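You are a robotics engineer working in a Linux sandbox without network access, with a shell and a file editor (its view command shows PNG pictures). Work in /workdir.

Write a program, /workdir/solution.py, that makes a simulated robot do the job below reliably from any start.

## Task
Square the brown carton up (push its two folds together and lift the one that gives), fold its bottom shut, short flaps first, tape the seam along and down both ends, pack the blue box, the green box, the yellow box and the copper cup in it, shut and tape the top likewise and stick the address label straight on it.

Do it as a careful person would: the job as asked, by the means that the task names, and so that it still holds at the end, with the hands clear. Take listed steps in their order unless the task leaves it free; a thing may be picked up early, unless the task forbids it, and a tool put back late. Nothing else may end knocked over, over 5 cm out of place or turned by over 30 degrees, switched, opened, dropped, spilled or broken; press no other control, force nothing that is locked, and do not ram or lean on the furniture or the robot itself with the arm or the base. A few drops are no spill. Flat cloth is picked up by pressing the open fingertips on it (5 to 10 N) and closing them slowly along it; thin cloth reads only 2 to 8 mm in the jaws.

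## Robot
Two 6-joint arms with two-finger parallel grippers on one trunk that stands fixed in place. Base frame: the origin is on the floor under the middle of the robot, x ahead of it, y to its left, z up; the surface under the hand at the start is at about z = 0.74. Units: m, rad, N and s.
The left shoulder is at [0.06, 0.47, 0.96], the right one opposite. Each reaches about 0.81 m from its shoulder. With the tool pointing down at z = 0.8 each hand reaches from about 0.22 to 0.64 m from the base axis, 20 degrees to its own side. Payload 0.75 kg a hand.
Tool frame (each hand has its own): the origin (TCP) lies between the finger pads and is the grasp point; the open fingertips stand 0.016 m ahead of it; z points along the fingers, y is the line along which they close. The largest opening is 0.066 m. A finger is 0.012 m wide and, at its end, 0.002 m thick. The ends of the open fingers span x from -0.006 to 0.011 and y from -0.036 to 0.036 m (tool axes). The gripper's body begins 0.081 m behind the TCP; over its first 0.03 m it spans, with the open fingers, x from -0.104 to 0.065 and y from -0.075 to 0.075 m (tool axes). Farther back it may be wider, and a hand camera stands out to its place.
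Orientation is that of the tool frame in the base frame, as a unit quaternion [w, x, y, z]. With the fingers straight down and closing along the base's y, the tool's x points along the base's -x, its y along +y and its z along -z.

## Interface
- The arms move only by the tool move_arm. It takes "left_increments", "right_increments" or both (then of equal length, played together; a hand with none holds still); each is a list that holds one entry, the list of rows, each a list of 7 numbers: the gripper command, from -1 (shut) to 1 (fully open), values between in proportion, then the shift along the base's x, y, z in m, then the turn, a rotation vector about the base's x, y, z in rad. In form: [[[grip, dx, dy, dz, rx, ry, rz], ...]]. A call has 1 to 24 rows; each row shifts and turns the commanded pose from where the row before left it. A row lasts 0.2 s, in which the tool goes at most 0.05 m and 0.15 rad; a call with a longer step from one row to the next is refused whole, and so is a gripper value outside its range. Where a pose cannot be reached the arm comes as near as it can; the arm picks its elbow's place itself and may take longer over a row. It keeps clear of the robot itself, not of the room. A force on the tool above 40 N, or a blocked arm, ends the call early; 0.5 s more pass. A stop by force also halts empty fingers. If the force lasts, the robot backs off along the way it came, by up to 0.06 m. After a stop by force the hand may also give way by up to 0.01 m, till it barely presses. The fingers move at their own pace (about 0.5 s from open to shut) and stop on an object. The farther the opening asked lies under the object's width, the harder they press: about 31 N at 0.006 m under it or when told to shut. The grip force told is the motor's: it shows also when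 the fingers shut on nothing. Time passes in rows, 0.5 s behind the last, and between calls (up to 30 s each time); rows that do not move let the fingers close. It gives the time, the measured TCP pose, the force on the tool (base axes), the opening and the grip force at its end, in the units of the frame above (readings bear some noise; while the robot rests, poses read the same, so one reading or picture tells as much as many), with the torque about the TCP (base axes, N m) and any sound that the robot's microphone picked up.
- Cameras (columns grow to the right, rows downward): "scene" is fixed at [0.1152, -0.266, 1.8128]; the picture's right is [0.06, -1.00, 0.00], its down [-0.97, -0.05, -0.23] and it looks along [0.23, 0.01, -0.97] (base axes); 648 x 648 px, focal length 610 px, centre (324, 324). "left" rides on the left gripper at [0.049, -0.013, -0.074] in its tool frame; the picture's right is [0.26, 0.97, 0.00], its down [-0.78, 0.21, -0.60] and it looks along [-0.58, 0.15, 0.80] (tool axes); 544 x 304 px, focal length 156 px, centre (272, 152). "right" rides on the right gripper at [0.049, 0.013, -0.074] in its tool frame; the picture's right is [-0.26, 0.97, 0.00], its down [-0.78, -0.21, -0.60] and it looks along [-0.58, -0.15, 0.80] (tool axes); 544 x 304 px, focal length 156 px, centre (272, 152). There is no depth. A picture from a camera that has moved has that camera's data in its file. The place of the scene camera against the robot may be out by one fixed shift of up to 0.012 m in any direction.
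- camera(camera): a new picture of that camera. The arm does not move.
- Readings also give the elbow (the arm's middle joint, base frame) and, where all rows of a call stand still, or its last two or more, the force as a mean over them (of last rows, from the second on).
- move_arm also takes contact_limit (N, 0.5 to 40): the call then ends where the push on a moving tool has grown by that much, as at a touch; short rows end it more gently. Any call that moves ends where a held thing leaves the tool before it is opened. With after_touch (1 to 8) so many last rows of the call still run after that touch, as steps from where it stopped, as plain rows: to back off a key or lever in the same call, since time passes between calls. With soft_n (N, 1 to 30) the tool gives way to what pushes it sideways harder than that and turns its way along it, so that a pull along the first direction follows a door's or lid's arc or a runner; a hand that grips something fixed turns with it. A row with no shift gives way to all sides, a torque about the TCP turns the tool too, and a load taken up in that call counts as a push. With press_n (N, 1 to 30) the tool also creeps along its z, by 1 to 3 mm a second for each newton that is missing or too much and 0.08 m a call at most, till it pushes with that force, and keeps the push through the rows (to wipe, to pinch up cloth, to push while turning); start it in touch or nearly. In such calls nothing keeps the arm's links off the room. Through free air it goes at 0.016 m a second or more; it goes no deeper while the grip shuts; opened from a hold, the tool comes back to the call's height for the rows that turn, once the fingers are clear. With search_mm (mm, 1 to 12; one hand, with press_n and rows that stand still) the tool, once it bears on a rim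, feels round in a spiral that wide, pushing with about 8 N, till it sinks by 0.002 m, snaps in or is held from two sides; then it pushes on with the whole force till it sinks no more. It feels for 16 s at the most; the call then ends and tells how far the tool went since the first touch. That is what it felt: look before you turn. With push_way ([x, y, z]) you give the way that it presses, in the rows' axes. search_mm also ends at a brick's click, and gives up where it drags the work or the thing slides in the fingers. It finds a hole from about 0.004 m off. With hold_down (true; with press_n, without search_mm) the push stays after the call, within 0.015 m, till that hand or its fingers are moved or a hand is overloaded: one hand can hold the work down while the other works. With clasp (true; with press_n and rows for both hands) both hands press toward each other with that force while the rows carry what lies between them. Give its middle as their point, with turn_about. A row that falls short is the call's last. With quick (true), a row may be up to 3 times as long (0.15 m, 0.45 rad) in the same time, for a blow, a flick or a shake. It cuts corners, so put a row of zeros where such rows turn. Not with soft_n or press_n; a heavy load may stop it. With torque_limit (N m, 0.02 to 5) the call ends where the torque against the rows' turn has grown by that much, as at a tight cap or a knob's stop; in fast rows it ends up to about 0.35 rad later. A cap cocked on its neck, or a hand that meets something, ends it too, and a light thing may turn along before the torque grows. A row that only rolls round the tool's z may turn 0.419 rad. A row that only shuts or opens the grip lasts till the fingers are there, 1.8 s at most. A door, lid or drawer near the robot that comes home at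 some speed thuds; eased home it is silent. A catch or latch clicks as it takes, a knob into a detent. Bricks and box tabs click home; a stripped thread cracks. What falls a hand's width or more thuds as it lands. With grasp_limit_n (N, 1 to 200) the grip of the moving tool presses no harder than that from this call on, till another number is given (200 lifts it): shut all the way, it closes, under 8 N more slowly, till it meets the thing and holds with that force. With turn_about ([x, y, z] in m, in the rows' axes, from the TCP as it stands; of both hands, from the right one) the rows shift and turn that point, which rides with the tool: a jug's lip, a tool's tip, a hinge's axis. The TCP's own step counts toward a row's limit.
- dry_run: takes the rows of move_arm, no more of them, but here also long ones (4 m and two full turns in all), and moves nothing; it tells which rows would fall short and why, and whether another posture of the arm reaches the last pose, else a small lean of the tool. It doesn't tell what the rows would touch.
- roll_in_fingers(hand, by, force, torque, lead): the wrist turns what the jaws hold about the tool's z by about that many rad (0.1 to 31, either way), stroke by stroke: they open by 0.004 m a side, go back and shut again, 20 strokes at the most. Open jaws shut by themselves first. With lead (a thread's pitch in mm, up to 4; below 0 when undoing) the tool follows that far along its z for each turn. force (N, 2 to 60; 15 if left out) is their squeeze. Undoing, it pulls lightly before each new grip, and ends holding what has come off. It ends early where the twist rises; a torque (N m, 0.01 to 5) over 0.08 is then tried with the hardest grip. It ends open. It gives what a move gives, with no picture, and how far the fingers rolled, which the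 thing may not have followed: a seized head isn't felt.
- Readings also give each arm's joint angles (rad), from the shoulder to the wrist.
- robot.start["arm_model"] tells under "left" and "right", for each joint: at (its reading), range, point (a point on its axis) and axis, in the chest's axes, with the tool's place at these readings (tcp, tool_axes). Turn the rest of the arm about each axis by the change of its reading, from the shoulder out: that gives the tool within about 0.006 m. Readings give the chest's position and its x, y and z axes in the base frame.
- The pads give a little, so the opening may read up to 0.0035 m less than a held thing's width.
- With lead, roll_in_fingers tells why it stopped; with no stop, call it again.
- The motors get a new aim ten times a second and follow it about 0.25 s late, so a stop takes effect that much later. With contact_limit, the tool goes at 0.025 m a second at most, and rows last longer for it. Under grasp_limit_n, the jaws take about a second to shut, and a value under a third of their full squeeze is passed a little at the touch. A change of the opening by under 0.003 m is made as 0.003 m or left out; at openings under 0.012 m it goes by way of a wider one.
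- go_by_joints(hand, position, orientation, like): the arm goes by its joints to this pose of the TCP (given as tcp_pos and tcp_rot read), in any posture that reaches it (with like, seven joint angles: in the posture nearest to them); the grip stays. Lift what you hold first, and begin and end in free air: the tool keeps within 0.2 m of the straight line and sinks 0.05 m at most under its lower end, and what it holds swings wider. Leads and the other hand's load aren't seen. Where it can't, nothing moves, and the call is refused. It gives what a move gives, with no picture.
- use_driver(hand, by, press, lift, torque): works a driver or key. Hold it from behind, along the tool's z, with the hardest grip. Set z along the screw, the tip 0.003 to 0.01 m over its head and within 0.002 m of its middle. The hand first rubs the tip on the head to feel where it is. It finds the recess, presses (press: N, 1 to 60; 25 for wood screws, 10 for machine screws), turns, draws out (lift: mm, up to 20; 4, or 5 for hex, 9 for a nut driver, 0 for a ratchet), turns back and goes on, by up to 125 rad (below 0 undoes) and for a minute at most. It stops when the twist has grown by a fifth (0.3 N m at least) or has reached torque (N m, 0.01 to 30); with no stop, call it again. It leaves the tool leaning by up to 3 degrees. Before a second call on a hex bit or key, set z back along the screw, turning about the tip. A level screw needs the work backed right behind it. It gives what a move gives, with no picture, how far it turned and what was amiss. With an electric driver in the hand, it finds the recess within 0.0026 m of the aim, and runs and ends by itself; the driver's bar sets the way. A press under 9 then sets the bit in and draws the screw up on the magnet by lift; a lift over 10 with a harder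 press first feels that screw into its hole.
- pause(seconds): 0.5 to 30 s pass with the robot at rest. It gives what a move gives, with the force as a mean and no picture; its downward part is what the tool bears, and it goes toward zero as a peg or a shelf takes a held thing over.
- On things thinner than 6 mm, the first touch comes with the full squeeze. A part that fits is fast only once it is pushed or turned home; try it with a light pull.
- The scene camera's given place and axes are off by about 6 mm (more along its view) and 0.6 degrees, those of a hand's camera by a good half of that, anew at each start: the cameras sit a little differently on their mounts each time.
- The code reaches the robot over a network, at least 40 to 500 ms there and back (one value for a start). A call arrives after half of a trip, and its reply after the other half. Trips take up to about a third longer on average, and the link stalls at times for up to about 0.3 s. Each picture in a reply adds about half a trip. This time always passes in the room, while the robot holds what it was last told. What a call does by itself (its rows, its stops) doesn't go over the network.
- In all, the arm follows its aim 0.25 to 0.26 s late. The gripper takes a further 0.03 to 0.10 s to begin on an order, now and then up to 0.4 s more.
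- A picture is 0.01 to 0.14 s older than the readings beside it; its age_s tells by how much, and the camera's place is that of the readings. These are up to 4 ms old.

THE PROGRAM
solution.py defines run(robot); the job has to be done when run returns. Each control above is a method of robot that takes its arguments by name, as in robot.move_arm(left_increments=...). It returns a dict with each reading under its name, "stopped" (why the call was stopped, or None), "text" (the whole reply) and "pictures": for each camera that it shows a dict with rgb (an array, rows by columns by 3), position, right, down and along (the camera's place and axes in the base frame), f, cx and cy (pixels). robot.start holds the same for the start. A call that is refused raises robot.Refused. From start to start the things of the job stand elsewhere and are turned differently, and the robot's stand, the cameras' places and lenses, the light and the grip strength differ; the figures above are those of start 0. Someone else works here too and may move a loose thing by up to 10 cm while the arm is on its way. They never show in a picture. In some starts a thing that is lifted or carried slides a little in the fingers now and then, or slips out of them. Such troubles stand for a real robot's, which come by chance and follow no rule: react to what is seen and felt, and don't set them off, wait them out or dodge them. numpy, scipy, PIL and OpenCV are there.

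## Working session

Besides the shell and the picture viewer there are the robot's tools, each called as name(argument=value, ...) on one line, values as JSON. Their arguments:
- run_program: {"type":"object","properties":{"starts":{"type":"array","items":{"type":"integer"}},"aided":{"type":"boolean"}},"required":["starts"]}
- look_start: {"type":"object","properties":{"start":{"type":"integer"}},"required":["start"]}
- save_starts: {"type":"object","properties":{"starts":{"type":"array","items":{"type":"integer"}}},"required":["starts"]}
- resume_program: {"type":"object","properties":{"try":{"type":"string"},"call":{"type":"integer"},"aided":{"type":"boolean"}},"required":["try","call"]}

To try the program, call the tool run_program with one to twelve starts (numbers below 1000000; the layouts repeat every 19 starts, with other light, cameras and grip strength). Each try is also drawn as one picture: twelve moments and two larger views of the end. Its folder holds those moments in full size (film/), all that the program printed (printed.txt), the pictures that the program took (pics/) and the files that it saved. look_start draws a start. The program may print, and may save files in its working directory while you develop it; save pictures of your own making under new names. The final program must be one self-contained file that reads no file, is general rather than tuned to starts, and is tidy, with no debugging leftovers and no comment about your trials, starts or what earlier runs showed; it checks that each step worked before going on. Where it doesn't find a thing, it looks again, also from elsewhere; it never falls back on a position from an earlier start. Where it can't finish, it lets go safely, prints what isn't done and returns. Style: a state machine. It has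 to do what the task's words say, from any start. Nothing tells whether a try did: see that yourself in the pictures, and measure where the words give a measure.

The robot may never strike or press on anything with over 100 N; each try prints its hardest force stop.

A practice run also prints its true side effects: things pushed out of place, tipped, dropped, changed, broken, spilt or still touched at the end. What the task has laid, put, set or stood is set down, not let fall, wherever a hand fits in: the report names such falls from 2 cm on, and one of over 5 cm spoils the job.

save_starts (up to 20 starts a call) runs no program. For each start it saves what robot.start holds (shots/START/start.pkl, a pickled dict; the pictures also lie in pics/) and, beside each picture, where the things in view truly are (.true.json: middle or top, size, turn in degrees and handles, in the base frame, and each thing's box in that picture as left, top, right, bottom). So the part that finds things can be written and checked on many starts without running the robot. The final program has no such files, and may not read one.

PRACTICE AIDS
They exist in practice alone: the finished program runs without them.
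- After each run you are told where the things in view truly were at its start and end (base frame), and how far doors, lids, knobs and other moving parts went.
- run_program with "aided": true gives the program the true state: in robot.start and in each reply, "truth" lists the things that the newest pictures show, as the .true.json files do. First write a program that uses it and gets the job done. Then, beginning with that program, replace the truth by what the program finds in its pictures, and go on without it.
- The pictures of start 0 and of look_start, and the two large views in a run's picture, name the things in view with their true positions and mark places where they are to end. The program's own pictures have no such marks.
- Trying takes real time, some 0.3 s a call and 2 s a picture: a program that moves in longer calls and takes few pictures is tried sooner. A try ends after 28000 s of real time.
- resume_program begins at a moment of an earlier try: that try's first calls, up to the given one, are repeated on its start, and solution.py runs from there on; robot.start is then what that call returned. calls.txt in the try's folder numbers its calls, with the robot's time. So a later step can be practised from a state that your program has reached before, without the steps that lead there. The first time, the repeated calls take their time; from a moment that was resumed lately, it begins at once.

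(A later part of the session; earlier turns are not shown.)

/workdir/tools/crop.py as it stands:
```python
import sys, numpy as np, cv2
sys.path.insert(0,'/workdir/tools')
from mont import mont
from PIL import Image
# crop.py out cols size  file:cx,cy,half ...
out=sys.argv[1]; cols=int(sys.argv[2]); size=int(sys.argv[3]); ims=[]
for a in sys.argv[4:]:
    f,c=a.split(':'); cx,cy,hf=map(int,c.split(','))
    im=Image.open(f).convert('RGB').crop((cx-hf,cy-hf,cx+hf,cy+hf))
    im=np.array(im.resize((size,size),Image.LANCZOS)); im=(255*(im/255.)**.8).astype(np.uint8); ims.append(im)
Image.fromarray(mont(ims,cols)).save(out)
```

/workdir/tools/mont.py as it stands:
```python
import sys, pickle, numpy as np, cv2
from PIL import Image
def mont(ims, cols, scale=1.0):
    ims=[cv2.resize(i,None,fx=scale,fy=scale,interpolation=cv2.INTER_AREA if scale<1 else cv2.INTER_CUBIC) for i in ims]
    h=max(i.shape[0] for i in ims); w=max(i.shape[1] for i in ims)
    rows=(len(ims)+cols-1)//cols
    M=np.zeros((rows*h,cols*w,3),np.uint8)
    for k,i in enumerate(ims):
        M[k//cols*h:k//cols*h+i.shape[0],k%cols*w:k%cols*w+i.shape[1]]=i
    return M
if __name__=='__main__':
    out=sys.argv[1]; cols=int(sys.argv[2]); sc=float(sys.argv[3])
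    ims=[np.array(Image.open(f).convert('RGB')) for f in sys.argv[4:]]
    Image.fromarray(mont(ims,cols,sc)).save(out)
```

resume_program(try="057_start6", call=361, aided=true)

```text
start 6: the program ran to its end; ended at 507 s after 54 calls; force stops 0; side effects: spares carton back bottom is still touched; spares tape gun is still touched; picture: runs/058_start6/film.png
truly, at the start (base frame, m): brown carton middle [0.404, -0.076, 0.742], turned -85.0 degrees; blue box middle [0.508, 0.161, 0.756], turned -2.0 degrees; brown carton inside top [0.359, -0.08, 0.818], turned -85.0 degrees; green box middle [0.279, 0.096, 0.754], turned -139.0 degrees; yellow box middle [0.394, 0.172, 0.752], turned 152.0 degrees; copper cup middle [0.222, 0.193, 0.761], turned -90.0 degrees; address label middle [0.4, 0.306, 0.815], turned -93.0 degrees; brown carton left bottom flap middle [0.316, -0.048, 0.748], turned to 0.0 degrees (shut 90.0, open 0.0); brown carton front bottom flap middle [0.315, -0.084, 0.742], turned to 0.0 degrees (shut 90.0, open 0.0); brown carton left wall middle [0.401, -0.041, 0.748], turned to 2.0 degrees (shut 90.0, open 0.0); label feeder middle [0.426, 0.305, 0.777], turned -93.0 degrees; brown carton back bottom flap middle [0.328, -0.233, 0.751], turned to 0.0 degrees (shut 90.0, open 0.0); brown carton back wall middle [0.416, -0.225, 0.751], turned to 178.0 degrees (shut 90.0, open 0.0); brown carton left top flap middle [0.486, -0.034, 0.748], turned to 0.0 degrees (shut 90.0, open 0.0); brown carton front top flap middle [0.492, -0.069, 0.742], turned to 0.0 degrees (shut 90.0, open 0.0); brown carton back top flap middle [0.505, -0.218, 0.751], turned to 0.0 degrees (shut 90.0, open 0.0)
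truly, at the end (base frame, m): brown carton middle [0.298, -0.271, 0.863], turned -50.0 degrees; blue box middle [0.508, 0.161, 0.756], turned -2.0 degrees; brown carton inside top [0.356, -0.223, 0.909], turned -50.0 degrees; green box middle [0.279, 0.096, 0.754], turned -139.0 degrees; yellow box middle [0.394, 0.172, 0.752], turned 152.0 degrees; copper cup middle [0.222, 0.193, 0.761], turned -90.0 degrees; address label middle [0.4, 0.306, 0.815], turned -93.0 degrees; brown carton left bottom flap middle [0.309, -0.166, 0.911], turned to 90.0 degrees (shut 90.0, open 0.0); brown carton left wall middle [0.285, -0.136, 0.864], turned to 90.0 degrees (shut 90.0, open 0.0); brown carton back bottom flap middle [0.386, -0.198, 0.915], turned to 90.3 degrees (shut 90.0, open 0.0); brown carton front bottom flap middle [0.326, -0.247, 0.915], turned to 90.1 degrees (shut 90.0, open 0.0); brown carton back wall middle [0.416, -0.173, 0.866], turned to 90.0 degrees (shut 90.0, open 0.0); red tape gun middle [0.494, -0.466, 1.091], turned 137.0 degrees; brown carton right bottom flap middle [0.403, -0.279, 0.911], turned to 90.0 degrees (shut 90.0, open 0.0); brown carton left top flap middle [0.286, -0.135, 0.78], turned to -0.0 degrees (shut 90.0, open 0.0); brown carton right wall middle [0.428, -0.308, 0.865], turned to 90.0 degrees (shut 90.0, open 0.0)
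truly, parts that move: brown carton left bottom flap turns from 90 (shut) to 0 (open) degrees: 0 at the start, 0 to 90 on the way, 90 at the end; brown carton front bottom flap turns from 90 (shut) to 0 (open) degrees: 0 at the start, 0 to 90.3 on the way, 90.1 at the end; brown carton left wall turns from 90 (shut) to 0 (open) degrees: 2 at the start, 2 to 90.3 on the way, 90 at the end; brown carton back bottom flap turns from 90 (shut) to 0 (open) degrees: 0 at the start, 0 to 90.3 on the way, 90.3 at the end; brown carton back wall turns from 90 (shut) to 0 (open) degrees: 178 at the start, 89.7 to 178 on the way, 90 at the end; brown carton left top flap turns from 90 (shut) to 0 (open) degrees: 0 at the start, 0 to 0 on the way, -0 at the end; brown carton front top flap turns from 90 (shut) to 0 (open) degrees: 0 at the start, 0 to 0 on the way, 0 at the end; brown carton back top flap turns from 90 (shut) to 0 (open) degrees: 0 at the start, 0 to 0 on the way, 0 at the end
```

```bash
cd /workdir; cd $(ls -d runs/*|tail -1); cat log.txt | grep -v ' c\['| grep -v 'kw='; python3 ../../tools/crop.py ../../view/a.png 2 480 p_p9.png:490,250,80 p_s.png:490,250,80
```

```text
366 relax  126.1,9.8,908.1 lean -20 side 2 F 14,-2,1   M 0.13 w 21.6 =84.0
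369  0.125 0.945 -15  129.6,5.7,950.1 lean -14 side 1 F -2,0,-10   M -0.11 w 21.6 =84.0
374  0.088 0.942 -5  85.7,2.6,944.6 lean -5 side 1 F 12,2,4   M 0.13 w 21.6 =84.0
377 p12  62.7,3.3,929.2 lean -6 side 2 F 8,0,12  heard: rip M 0.44 w 21.6 =90.3
381  0.068 0.945 -5  62.0,-3.5,950.8 lean -6 side -1 F -8,-2,-12   M -0.12 w 21.6 =90.3
385  0.04 0.942 -5  35.0,-0.4,948.4 lean -6 side -0 F 10,3,3   M 0.12 w 21.6 =90.3
388 p9  12.1,3.6,929.6 lean -6 side 1 F 8,1,10  heard: rip M 0.40 w 21.6 =90.3
CK a 388
392  0.02 0.95 -25  15.5,-5.6,954.2 lean -27 side -1 F -10,0,-10   M -0.32 w 21.6 =90.2
395  0.03 0.97 -45  28.2,-1.8,967.4 lean -45 side -1 F -8,2,-8   M -0.48 w 21.6 =90.2
398  0.03 1.0 -45  28.4,-0.1,998.2 lean -46 side -1 F -13,4,-10   M -0.52 w 21.6 =90.2
402 lane2 0.05 0.96 -5  46.7,-28.4,959.3 lean -7 side -2 F 9,1,4   M 0.20 w 21.6 =90.1
407  0.05 0.94 -5  44.8,-31.3,944.4 lean -6 side -0 F 9,3,3   M 0.08 w 21.6 =90.1
410 back  52.1,-30.3,929.7 lean -12 side 1 F -2,1,10   M 1.14 w 22.8 =90.1
413  0.09 0.97 -5  96.6,-32.4,960.4 lean -5 side -1 F -8,-1,-12   M -0.00 w 21.9 =90.1
    414 ['heard: snap']
CK b 415
```

View /workdir/view/a.png

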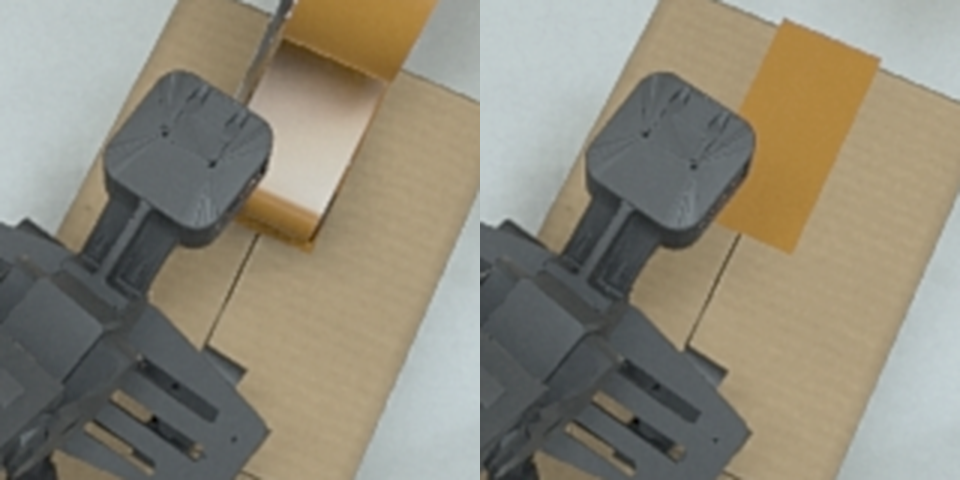

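```bash
cd /workdir; wc -l dev/*.py; cat solution.py
```

```text
   24 dev/cal1.py
   30 dev/cal2.py
   13 dev/fitj.py
   34 dev/kin.py
  339 dev/lib.py
   17 dev/t.py
   34 dev/vis.py
  491 total
import sys; sys.path.insert(0,'/workdir/dev')
from lib import *
def run(robot):
    b=Bot(robot,ck='/workdir/runs/057_start6/ck_b.pkl')
    see(b); b.pic('right'); C,u,n=ccentre(b); t=-u; GT=gun_in_tool(b)
    P=lambda uu,z,lam,nn=0:gun_at(C+u*uu+n*nn+Z*z,t,lam,GT)
    def L(tag,pic=False):
        see(b,tag if pic else None); b.pic('right'); C2,u2,_=ccentre(b); b.log(b.n,tag,roller(b,C2,u2)[12:][:160],'M %.2f'%(V(*b.last['right_moment'])@n),'w',mm([b.w('right')]),ang(b,'front bottom flap')[-5:])
    def M(uu,z,lam,nn,tag='',**k):
        mv(b,right=P(uu,z,lam,nn),v=.004,wv=.05,**k); L(f'{tag} {uu} {z} {lam}')
    p,R=nom(b,'right'); mv(b,right=(p,rot(n,rad(-11))@R),wv=.04); L('relax'); GT=gun_in_tool(b)
    M(.125,.945,-15,0); M(.088,.942,-5,0,fix=2); press(b,-u*.02,-Z,12); L('p12',1)
    M(.068,.945,-5,0,fix=1); M(.04,.942,-5,0,fix=1); press(b,-u*.02,-Z,9); L('p9',1); b.ck('a')
    M(.02,.95,-25,0,fix=1); M(.03,.97,-45,0); M(.03,1.0,-45,0); M(.05,.96,-5,-.03,'lane2')
    M(.05,.94,-5,-.03,fix=2); press(b,u*.04,-Z,12); L('back'); M(.09,.97,-5,-.03)
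    mv(b,right=P(.2,.97,-8,-.05)); see(b,'s'); b.ck('b')
```

```bash
cd /workdir; cat dev/lib.py
```

```text
import numpy as np, pickle, os, json, math, time
from scipy.spatial.transform import Rotation as Rot
from PIL import Image
np.set_printoptions(precision=4,suppress=True,linewidth=200)
X,Y,Z=np.eye(3)
def V(*a): return np.array(a,float)
def unit(v):
    v=np.asarray(v,float); return v/np.linalg.norm(v)
def rot(axis,ang): return Rot.from_rotvec(unit(axis)*ang).as_matrix()
def rotvec(R): return Rot.from_matrix(R).as_rotvec()
def rv(v): return Rot.from_rotvec(v).as_matrix()
def quat_to_R(q): return Rot.from_quat([q[1],q[2],q[3],q[0]]).as_matrix()
def R_to_quat(R):
    q=Rot.from_matrix(R).as_quat(); return [q[3],q[0],q[1],q[2]]
def frame(z,x=None,y=None):
    z=unit(z)
    if x is not None:
        x=np.asarray(x,float); x=unit(x-z*(x@z)); y=np.cross(z,x)
    else:
        y=np.asarray(y,float); y=unit(y-z*(y@z)); x=np.cross(y,z)
    return np.column_stack([x,y,z])
def hdir(a): return V(math.cos(a),math.sin(a),0)
rad=math.radians; deg=math.degrees
SH={'left':V(.06,.47,.96),'right':V(.06,-.47,.96)}
SG={'left':-1,'right':1}
LO=V(-3.054,-1.815,.035,-3.054,-1.8326,-3.054); HI=V(3.054,1.2217,3.1067,3.054,2.199,3.054)
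L1=math.hypot(.0596,.3); A1=math.atan2(.0596,.3); L2=.3
def fk(h,q):
    s=SG[h]; R1=rot(Z,s*q[0]); R2=R1@rot(Y,q[1]); e=SH[h]+R2@V(.0596,0,.3); R3=R2@rot(Y,q[2]); w=e+R3@V(0,0,.3)
    R=R3@rot(Z,s*q[3])@rot(Y,q[4])@rot(Z,s*q[5])
    return w+.2*R[:,2],R,e,w
def ik(h,p,R,near=None):
    s=SG[h]; w=p-.2*R[:,2]-SH[h]; d=np.linalg.norm(w)
    if d>L1+L2-1e-4 or d<.05: return None
    a=math.atan2(w[1],w[0]); r=math.hypot(w[0],w[1])
    el=math.acos((d*d-L1*L1-L2*L2)/(2*L1*L2)); q3=el+A1
    q2=math.atan2(r,w[2])-math.atan2(L2*math.sin(el),L1+L2*math.cos(el))-A1
    M=(rot(Z,a)@rot(Y,q2+q3)).T@R
    out=[]
    for sg in (1,-1):
        q5=sg*math.acos(np.clip(M[2,2],-1,1)); q4=math.atan2(sg*M[1,2],sg*M[0,2]); q6=math.atan2(sg*M[2,1],-sg*M[2,0])
        out.append(V(s*a,q2,q3,s*q4,q5,s*q6))
    near=np.zeros(6) if near is None else near
    return min(out,key=lambda q:np.abs(q-near)[[3,5]].sum()*.5+abs(q[3]-near[3])+(0 if ((q>LO)&(q<HI)).all() else 100))
def natural(h,p,tilt,roll=0):
    """tool in the arm's plane, tilt from the vertical (outwards)"""
    d=p-SH[h]; u=unit(V(d[0],d[1],0))
    return frame(u*math.sin(tilt)-Z*math.cos(tilt),x=-u*math.cos(tilt)-Z*math.sin(tilt))@rot(Z,roll)
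class Bot:
    def __init__(s,robot,ck=None):
        s.r=robot; s.n=0; s.last=dict(robot.start); s.logf=open('log.txt','w'); s.truth={}
        s.cmd={}; s.grip={}; s.mem={}; s.np=0
        if ck:
            d=pickle.load(open(ck,'rb')); s.cmd=d['cmd']; s.grip=d['grip']; s.mem=d['mem']; s.n=d['n']; s.last=d['last']; s.truth=d['truth']
        else:
            for h in SH: s.cmd[h]=s.pose(h); s.grip[h]=1.
        s.upd(robot.start)
    def log(s,*a): print(*a,file=s.logf,flush=True)
    def ck(s,name):
        pickle.dump(dict(cmd=s.cmd,grip=s.grip,mem=s.mem,n=s.n,last={k:v for k,v in s.last.items() if k!='pictures'},truth=s.truth),open(f'ck_{name}.pkl','wb')); s.log('CK',name,s.n)
    def upd(s,r):
        s.last.update(r)
        for t in r.get('truth') or []: s.truth[t['name']]=t
    def call(s,name,**k):
        s.n+=1
        r=getattr(s.r,name)(**k); s.upd(r)
        if name in('move_arm','pause'):
            with open('data.pkl','ab') as f: pickle.dump(dict(n=s.n,cmd=dict(s.cmd),r={a:v for a,v in r.items() if a not in('pictures','truth','text')}),f)
        return r
    def pose(s,h): return np.array(s.last[h+'_tcp_pos']),quat_to_R(s.last[h+'_tcp_rot'])
    def q(s,h): return np.array(s.last[h+'_joint angles'])[[0,1,3,4,5,6]]
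    def F(s,h): return np.array(s.last[h+'_wrist_force'])
    def w(s,h): return s.last[h+'_grip_width']
    def st(s,h,tag=''):
        p,R=s.pose(h); cp,cR=s.cmd[h]
        f=lambda v,k=1:','.join(f'{x*k:.0f}' for x in v)
        s.log(f'{s.n} {tag} {h[0]} p',f(p,1000),'e',f(p-cp,1000),'F',f(s.F(h)),'w',f([s.w(h)],1000),(s.last.get('stopped') or '')[:70],s.last.get('sound','')[:0 if s.last.get('stopped') else 150])
    def pic(s,cam,name=None):
        r=s.call('camera',camera=cam); P=r['pictures'][cam]
        if name:
            Image.fromarray(P['rgb']).save(f'p_{name}.png')
            pickle.dump(dict(P=P,truth=r.get('truth'),pose={h:s.pose(h) for h in SH},q={h:s.q(h) for h in SH}),open(f'p_{name}.pkl','wb'))
        return P
    def go(s,left=None,right=None,v=.03,wv=.12,hold=0,**opt):
        """left/right: list of waypoints (p,R,grip), None keeps"""
        W={h:(w if isinstance(w,list) else [w]) for h,w in (('left',left),('right',right)) if w is not None}
        K=max(len(w) for w in W.values())
        cur={h:(*s.cmd[h],s.grip[h]) for h in W}; seq={h:[] for h in W}
        for k in range(K):
            nx={}; n=1
            for h in W:
                w=list(W[h][k]) if k<len(W[h]) else [None]*3
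                w+= [None]*(3-len(w))
                nx[h]=tuple(c if a is None else a for a,c in zip(w,cur[h]))
                n=max(n,math.ceil(np.linalg.norm(nx[h][0]-cur[h][0])/v-1e-6),math.ceil(np.linalg.norm(rotvec(nx[h][1]@cur[h][1].T))/wv-1e-6))
            for h in W:
                dr=rotvec(nx[h][1]@cur[h][1].T)
                for i in range(1,n+1):
                    seq[h].append((cur[h][0]+(nx[h][0]-cur[h][0])*i/n,rv(dr*i/n)@cur[h][1],nx[h][2]))
            cur=nx
        for h in W: seq[h]+=[seq[h][-1]]*hold
        N=len(seq[h])
        for a in range(0,N,24):
            kw={}
            for h in W:
                p,R=s.cmd[h]; rows=[]
                for P,RR,g in seq[h][a:a+24]:
                    rows.append([float(g),*map(float,P-p),*map(float,rotvec(RR@R.T))]); p,R=P,RR
                kw[h+'_increments']=[rows]; s.cmd[h]=(p,R); s.grip[h]=g
            r=s.call('move_arm',**kw,**opt)
            s.last['sound']=' '.join(l for l in r['text'].split('\n') if not l.startswith(('left_','right_','chest','clock','right joints','left joints','stops so')))
            if 'heard' in r['text']: s.log('   ',s.n,[l for l in r['text'].split('\n') if 'heard' in l])
            if 'out of reach' in r['text'] and not r['stopped']:
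                r['stopped']=s.last['stopped']='SHORT '+s.last['sound']; s.log(s.n,r['stopped'][:260])
            if r['stopped']:
                for h in W: s.cmd[h]=s.pose(h)
                return r
        return r
    def joints(s,h,p,R):
        q=ik(h,p,R); like=[q[0],q[1],0,q[2],q[3],q[4],q[5]]
        r=s.call('go_by_joints',hand=h,position=list(map(float,p)),orientation=list(map(float,R_to_quat(R))),like=list(map(float,like)))
        s.cmd[h]=(p,R); return r
def G(w): return w/.033-1
CAMP={'left':V(.049,-.013,-.074),'right':V(.049,.013,-.074)}
CAMZ={'left':V(-.58,.15,.8),'right':V(-.58,-.15,.8)}
def project(P,pts):
    d=np.asarray(pts,float)-P['position']; z=d@P['along']
    return np.stack([P['cx']+P['f']*(d@P['right'])/z,P['cy']+P['f']*(d@P['down'])/z],-1)
def ray(P,uv):
    uv=np.asarray(uv,float)
    return P['along']+((uv[...,:1]-P['cx'])*P['right']+(uv[...,1:]-P['cy'])*P['down'])/P['f']
def on_plane(P,uv,z):
    d=ray(P,uv); return P['position']+d*((z-P['position'][2])/d[...,2:])
def carton_state(b,tag=''):
    T=b.truth; out=[]
    c=T.get('brown carton')
    if c: out.append(f"c{c['centre']} yaw{c['yaw']} tilt{c['tilt']}")
    for n,t in T.items():
        if 'now' in t: out.append(''.join(w[0] if w not in('back',) else 'k' for w in n.split()[2:])+f"={t['now']:.0f}")
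    b.log(b.n,tag,' '.join(out[:1]+sorted(out[1:])))
def see(b,name=None,cam="scene",log=None):
    b.truth={k:v for k,v in b.truth.items() if not k.startswith('brown')}
    P=b.pic(cam,name)
    if name or log: carton_state(b,name or "")
    return P
def settle(b,tol=.002,n=3,**W):
    """go, then correct by the readings"""
    b.go(**W,hold=1)
    T={h:b.cmd[h] for h in W}
    for i in range(n):
        bad={}
        for h in W:
            p,R=b.pose(h); b.cmd[h]=(p,R)
            if np.linalg.norm(p-T[h][0])>tol or np.linalg.norm(rotvec(R@T[h][1].T))>.02: bad[h]=T[h]
        if not bad: break
        b.go(**bad,v=.01,hold=1)
    for h in W: b.cmd[h]=b.pose(h)
def shift(b,v=.01,hold=0,opt={},**D):
    return b.go(**{h:(b.cmd[h][0]+d,None) for h,d in D.items()},v=v,hold=hold,**opt)
def touch(b,h,d,maxd=.05,step=.003,lag=.004):
    """step along d until the hand stops following"""
    d=unit(d); hist=[b.pose(h)[0]@d]
    for i in range(int(maxd/step)):
        shift(b,**{h:d*step}); hist.append(b.pose(h)[0]@d)
        if b.last['stopped']: return True
        if len(hist)>2 and (hist[-1]-hist[-3])<step*.5: return True
    return False
def flat_geo(b):
    c=b.truth['brown carton']; u=hdir(rad(c['yaw'])); v=np.cross(Z,u); C=np.array(c['centre']); C[2]=.74
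    return u,v,C-u*.11,C+u*.26
def tipof(b,h,t): p,R=b.pose(h); return p+R@t
def _init(b):
    if 'nom' not in b.mem:
        b.mem['nom']={h:b.cmd[h] for h in SH}; b.mem['lead']={h:(np.zeros(3),np.eye(3)) for h in SH}
def nom(b,h): _init(b); return b.mem['nom'][h]
def mv(b,left=None,right=None,fix=0,tol=.001,mask=None,**k):
    """move to nominal poses (+lead); then up to fix corrections. mask: direction left uncorrected"""
    _init(b); N=b.mem['nom']; Ld=b.mem['lead']; W={}
    for h,w in (('left',left),('right',right)):
        if w is None: continue
        w=w if isinstance(w,list) else [w]; W[h]=[]
        for a in w:
            a=list(a)+[None]*(3-len(a)); N[h]=(N[h][0] if a[0] is None else a[0],N[h][1] if a[1] is None else a[1])
            W[h].append((N[h][0]+Ld[h][0],Ld[h][1]@N[h][1],a[2]))
    r=b.go(**W,**k)
    if r['stopped']:
        for h in W: N[h]=b.pose(h); Ld[h]=(np.zeros(3),np.eye(3))
        return r
    for i in range(fix):
        bad={}
        for h in W:
            p,R=b.pose(h); e=N[h][0]-p; er=rotvec(N[h][1]@R.T)
            if mask is not None: e=e-mask*(e@mask)
            if np.linalg.norm(e)>tol or np.linalg.norm(er)>.02:
                l=Ld[h][0]+e; l*=min(1,.045/max(1e-9,np.linalg.norm(l)))
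                Ld[h]=(l,rv(er*(np.linalg.norm(er)>.012))@Ld[h][1]); bad[h]=(N[h][0]+Ld[h][0],Ld[h][1]@N[h][1])
        if not bad: break
        r=b.go(**bad,v=.01)
        if r['stopped']:
            for h in bad: N[h]=b.pose(h); Ld[h]=(np.zeros(3),np.eye(3))
            break
    return r
def by(b,fix=0,v=.01,left=None,right=None,**k):
    D={h:(nom(b,h)[0]+d,None) for h,d in (('left',left),('right',right)) if d is not None}
    return mv(b,fix=fix,v=v,**D,**k)
def st(b,h,tag=''):
    p,R=b.pose(h); f=lambda v,k=1:','.join(f'{x*k:.0f}' for x in v)
    b.log(f'{b.n} {tag} {h[0]} p',f(p,1000),'e',f(p-nom(b,h)[0],1000),'F',f(b.F(h)),'w',f([b.w(h)],1000),(b.last.get('stopped') or '')[:70],b.last.get('sound','')[:0 if b.last.get('stopped') else 150])
import cv2
def topview(P,z,x0=.05,x1=.8,y0=-.75,y1=.5,res=.002):
    xs=np.arange(x1,x0,-res); ys=np.arange(y1,y0,-res)
    g=np.stack([*np.meshgrid(xs,ys,indexing='ij'),np.full((len(xs),len(ys)),z)],-1)
    uv=project(P,g).astype(np.float32)-.5
    return cv2.remap(P['rgb'],uv[...,0],uv[...,1],cv2.INTER_LINEAR)
def probe(b,h,d,dist=.03,lim=4.,v=.003):
    """move along d until contact; nominal := measured"""
    p0=nom(b,h); r=by(b,**{h:unit(d)*dist},v=v,contact_limit=lim)
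    return bool(r['stopped'])
def lw(b): return b.truth.get('brown carton left wall',{}).get('now')
def mm(v): return ','.join(f'{x*1000:.1f}' for x in v)
def ff(v): return ','.join(f'{x:.0f}' for x in v)
def feel(b,h,d,dist=.04,lim=10.):
    """move along d until the hand stalls; returns measured pos"""
    d=unit(d); p0=b.pose(h)[0]
    while (b.pose(h)[0]-p0)@d<dist:
        r=by(b,**{h:d*(dist-(b.pose(h)[0]-p0)@d+.003)},v=.005,contact_limit=lim)
        if not r['stopped']: return None
        a=b.pose(h)[0]; by(b,**{h:d*.006},v=.003)
        if (b.pose(h)[0]-a)@d<.001: return b.pose(h)[0]
    return None
def gun(b): return next(t for n,t in b.truth.items() if 'gun' in n)
def gun_log(b,s=''):
    g=gun(b); p,R=b.pose('right')
    b.log(b.n,s,'gun c',g['centre'],g['yaw'],g['tilt'],'in tool: c',mm(R.T@(V(*g['centre'])-p)),'h',mm(R.T@(V(*g['handles'][0])-p)) if 'handles' in g else '','F',ff(b.F('right')),'M',b.last['right_moment'],'w',b.w('right'),b.last['right_gripper_force'],(b.last['stopped'] or '')[:60],b.last.get('sound','')[:80])
def others(b,tag=''):
    known=('brown carton','blue box','green box','yellow box','copper cup','label feeder','red tape gun','address label','leaflet')
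    for n,t in b.truth.items():
        if not n.startswith(known): b.log(b.n,tag,t)
def jn(b,h,p,R):
    _init(b); b.joints(h,p,R); b.mem['nom'][h]=(p,R); b.mem['lead'][h]=(np.zeros(3),np.eye(3))
def rebase(b,*hs):
    _init(b)
    for h in hs: b.cmd[h]=b.pose(h); b.mem['nom'][h]=b.pose(h); b.mem['lead'][h]=(np.zeros(3),np.eye(3))
def T(b,n): return b.truth['brown carton '+n]
def Tc(b,n): return V(*T(b,n)['centre'])
def snd(b): return (b.last.get('stopped') or '')+' '+b.last.get('sound','')

def ik2(h,p,R):
    s=SG[h]; w=p-.2*R[:,2]-SH[h]; d=np.linalg.norm(w)
    if d>L1+L2-.006 or d<.16: return []
    a=math.atan2(w[1],w[0]); r=math.hypot(w[0],w[1])
    el=math.acos((d*d-L1*L1-L2*L2)/(2*L1*L2)); q3=el+A1
    q2=math.atan2(r,w[2])-math.atan2(L2*math.sin(el),L1+L2*math.cos(el))-A1
    M=(rot(Z,a)@rot(Y,q2+q3)).T@R; out=[]
    for sg in (1,-1):
        q5=sg*math.acos(np.clip(M[2,2],-1,1)); q4=math.atan2(sg*M[1,2],sg*M[0,2]); q6=math.atan2(sg*M[2,1],-sg*M[2,0])
        out.append(V(s*a,q2,q3,s*q4,q5,s*q6))
    return out
def interp(poses,v=.02,wv=.08):
    out=[poses[0][:2]]
    for a,c in zip(poses,poses[1:]):
        dr=rotvec(c[1]@a[1].T); n=max(1,math.ceil(np.linalg.norm(c[0]-a[0])/v),math.ceil(np.linalg.norm(dr)/wv))
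        out+=[(a[0]+(c[0]-a[0])*i/n,rv(dr*i/n)@a[1]) for i in range(1,n+1)]
    return out
def track(h,poses,branch):
    """joint path of one wrist branch; margin (rad) to limits/singularity"""
    Q=[]
    for p,R in interp(poses):
        s=ik2(h,p,R)
        if not s: return None,-9
        Q.append(s[branch])
    Q=np.unwrap(np.array(Q),axis=0)
    return Q,min((Q-LO).min(),(HI-Q).min(),np.abs(Q[:,4]).min()-.1)
def best(h,poses):
    r=[track(h,poses,k) for k in (0,1)]
    return max(r,key=lambda a:a[1])
def jq(b,h,q):
    _init(b); p,R=fk(h,q)[:2]
    b.call('go_by_joints',hand=h,position=list(map(float,p)),orientation=list(map(float,R_to_quat(R))),like=[float(a) for a in (q[0],q[1],0,*q[2:])])
    b.cmd[h]=(p,R); b.mem['nom'][h]=(p,R); b.mem['lead'][h]=(np.zeros(3),np.eye(3))
def cent(b,tag=''):
    b.log(b.n,tag,' '.join(f"{''.join(w[0] if w!='back' else 'k' for w in n.split()[2:]) or 'c'}({ff(V(*t['centre'])*1000)})"+(f"={t['now']:.0f}" if 'now' in t else f"y{t['yaw']:.0f}t{t['tilt']}") for n,t in sorted(b.truth.items()) if 'carton' in n and 'centre' in t))
def clasp_pose(h,C,u,beta,tau,gap,flip,half=.1135):
    n=-u if h=='right' else u
    d=rot(-u,beta)@-Z
    R=frame(n*math.cos(tau)+d*math.sin(tau),x=flip*(-n*math.sin(tau)+d*math.cos(tau)))
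    return C-n*(half+gap)-R@V(-.006*flip,0,.016),R
def ang(b,*ns): return ' '.join(f"{n}={T(b,n)['now']:.1f}" if 'brown carton '+n in b.truth else f'{n}=?' for n in ns)
def gun_pose(Pr,t,lam,phi,ga=.2435,gs=.034,gz=0.):
    """tool pose for roller centre Pr, travel t, forward lean lam, gun angle phi in the jaws"""
    a=-Z*math.cos(lam)-t*math.sin(lam); s=-t*math.cos(lam)+Z*math.sin(lam); k=np.cross(a,s)
    return Pr-a*ga+s*gs+k*gz,frame(a*math.sin(phi)-k*math.cos(phi),y=s)
def jpath(h,qa,qb,step=.1):
    n=max(1,math.ceil(np.abs(qb-qa).max()/step)); return [fk(h,qa+(qb-qa)*i/n)[:2] for i in range(1,n+1)]
def qnear(b,h,p,R):
    s=ik2(h,p,R); q=b.q(h); return min(s,key=lambda a:np.abs(a-q).sum())
def ccentre(b):
    C=(V(*b.truth['brown carton']['centre'])); u=hdir(rad(b.truth['brown carton']['yaw'])); n=np.cross(Z,u)
    return (C+n*.0765)*V(1,1,0),u,n
def gun_in_tool(b,sg=-1):
    """gun frame at the roller (columns a,s,k) and roller centre in the read tool frame"""
    g=gun(b); p,R=b.pose('right'); c=V(*g['centre']); d=c-V(*g['handles'][0]); e=unit(d)
    y=sg*R[:,1]; y=unit(y-e*(y@e)); th=math.atan2(.0184,.0943)
    a=e*math.cos(th)-y*math.sin(th); s=y*math.cos(th)+e*math.sin(th)
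    return R.T@np.column_stack([a,s,np.cross(a,s)]),R.T@(c+a*.1415-s*.0505-p)
def gun_at(Pr,t,lam,GT):
    lam=rad(lam); a=-Z*math.cos(lam)-t*math.sin(lam); s=-t*math.cos(lam)+Z*math.sin(lam)
    R=np.column_stack([a,s,np.cross(a,s)])@GT[0].T
    return Pr-R@GT[1],R
def roller(b,C,u):
    GT=gun_in_tool(b); p,R=b.pose('right'); r=p+R@GT[1]-C; A=R@GT[0]; n=np.cross(Z,u)
    return f'roller u,n,z {mm((r@u,r@n,r[2]))} lean {deg(math.asin(A[:,0]@u)):.0f} side {deg(math.asin(A[:,0]@n)):.0f} F {ff(b.F("right"))} {snd(b)[:100]}'
CAMR={'left':V(.26,.97,0),'right':V(-.26,.97,0)}
def look_q(b,h,eye,target):
    """joint vector that puts the camera at eye looking at target"""
    c=frame(CAMZ[h],x=CAMR[h]); out=[]
    for a in range(0,360,15):
        R=frame(target-eye,x=V(.3,.2,1))@rot(Z,rad(a))@c.T; p=eye-R@CAMP[h]
        for q in ik2(h,p,R):
            m=min((q-LO).min(),(HI-q).min(),abs(q[4])-.1)
            low=min((p+R@V(*k))[2] for k in ((0,0,.02),(.065,0,-.1),(-.104,0,-.1),(0,.075,-.1),(0,-.075,-.1),(0,0,-.25)))
            if m>.1: out.append((min(m,.4)+min(low-.84,0)*20-.05*abs(q[3])-.03*abs(q[5]),q))
    return max(out,key=lambda a:a[0])[1]
def ccentre(b):
    """centre, u (left to right wall), n (front to back wall) of the bottom-up carton from whatever truth shows"""
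    Tt=b.truth
    if 'brown carton' in Tt:
        u=hdir(rad(Tt['brown carton']['yaw'])); n=np.cross(Z,u); r=(V(*Tt['brown carton']['centre'])+n*.0765)*V(1,1,0),u,n
    else:
        f=next(Tt['brown carton '+k] for k in ('back bottom flap','back top flap','front bottom flap') if 'brown carton '+k in Tt)
        u=unit(V(*f['axis'])*V(1,1,0)); u*=np.sign(u@b.mem.get('cu',-Y)); n=np.cross(Z,u)
        k,o=next((k,o) for k,o in (('back wall',-n*.0765),('left wall',u*.112),('right wall',-u*.112)) if 'brown carton '+k in Tt)
        r=(Tc(b,k)+o)*V(1,1,0),u,n
    b.mem['cu']=r[1]; return r
def press(b,d,way,f,n0=4,v=.003,h='right',turn=np.zeros(3),**k):
    m=max(1,round(np.linalg.norm(d)/v)); g=b.grip[h]; rows=[[g,0,0,0,0,0,0]]*n0+[[g,*map(float,d/m),*map(float,turn/m)]]*m
    r=b.call('move_arm',**{h+'_increments':[rows]},press_n=f,push_way=list(map(float,way)),**k)
    b.last['sound']=' '.join(l for l in r['text'].split('\n') if not l.startswith(('left_','right_','chest','clock','right joints','left joints','stops so')))
    rebase(b,h); return r
```

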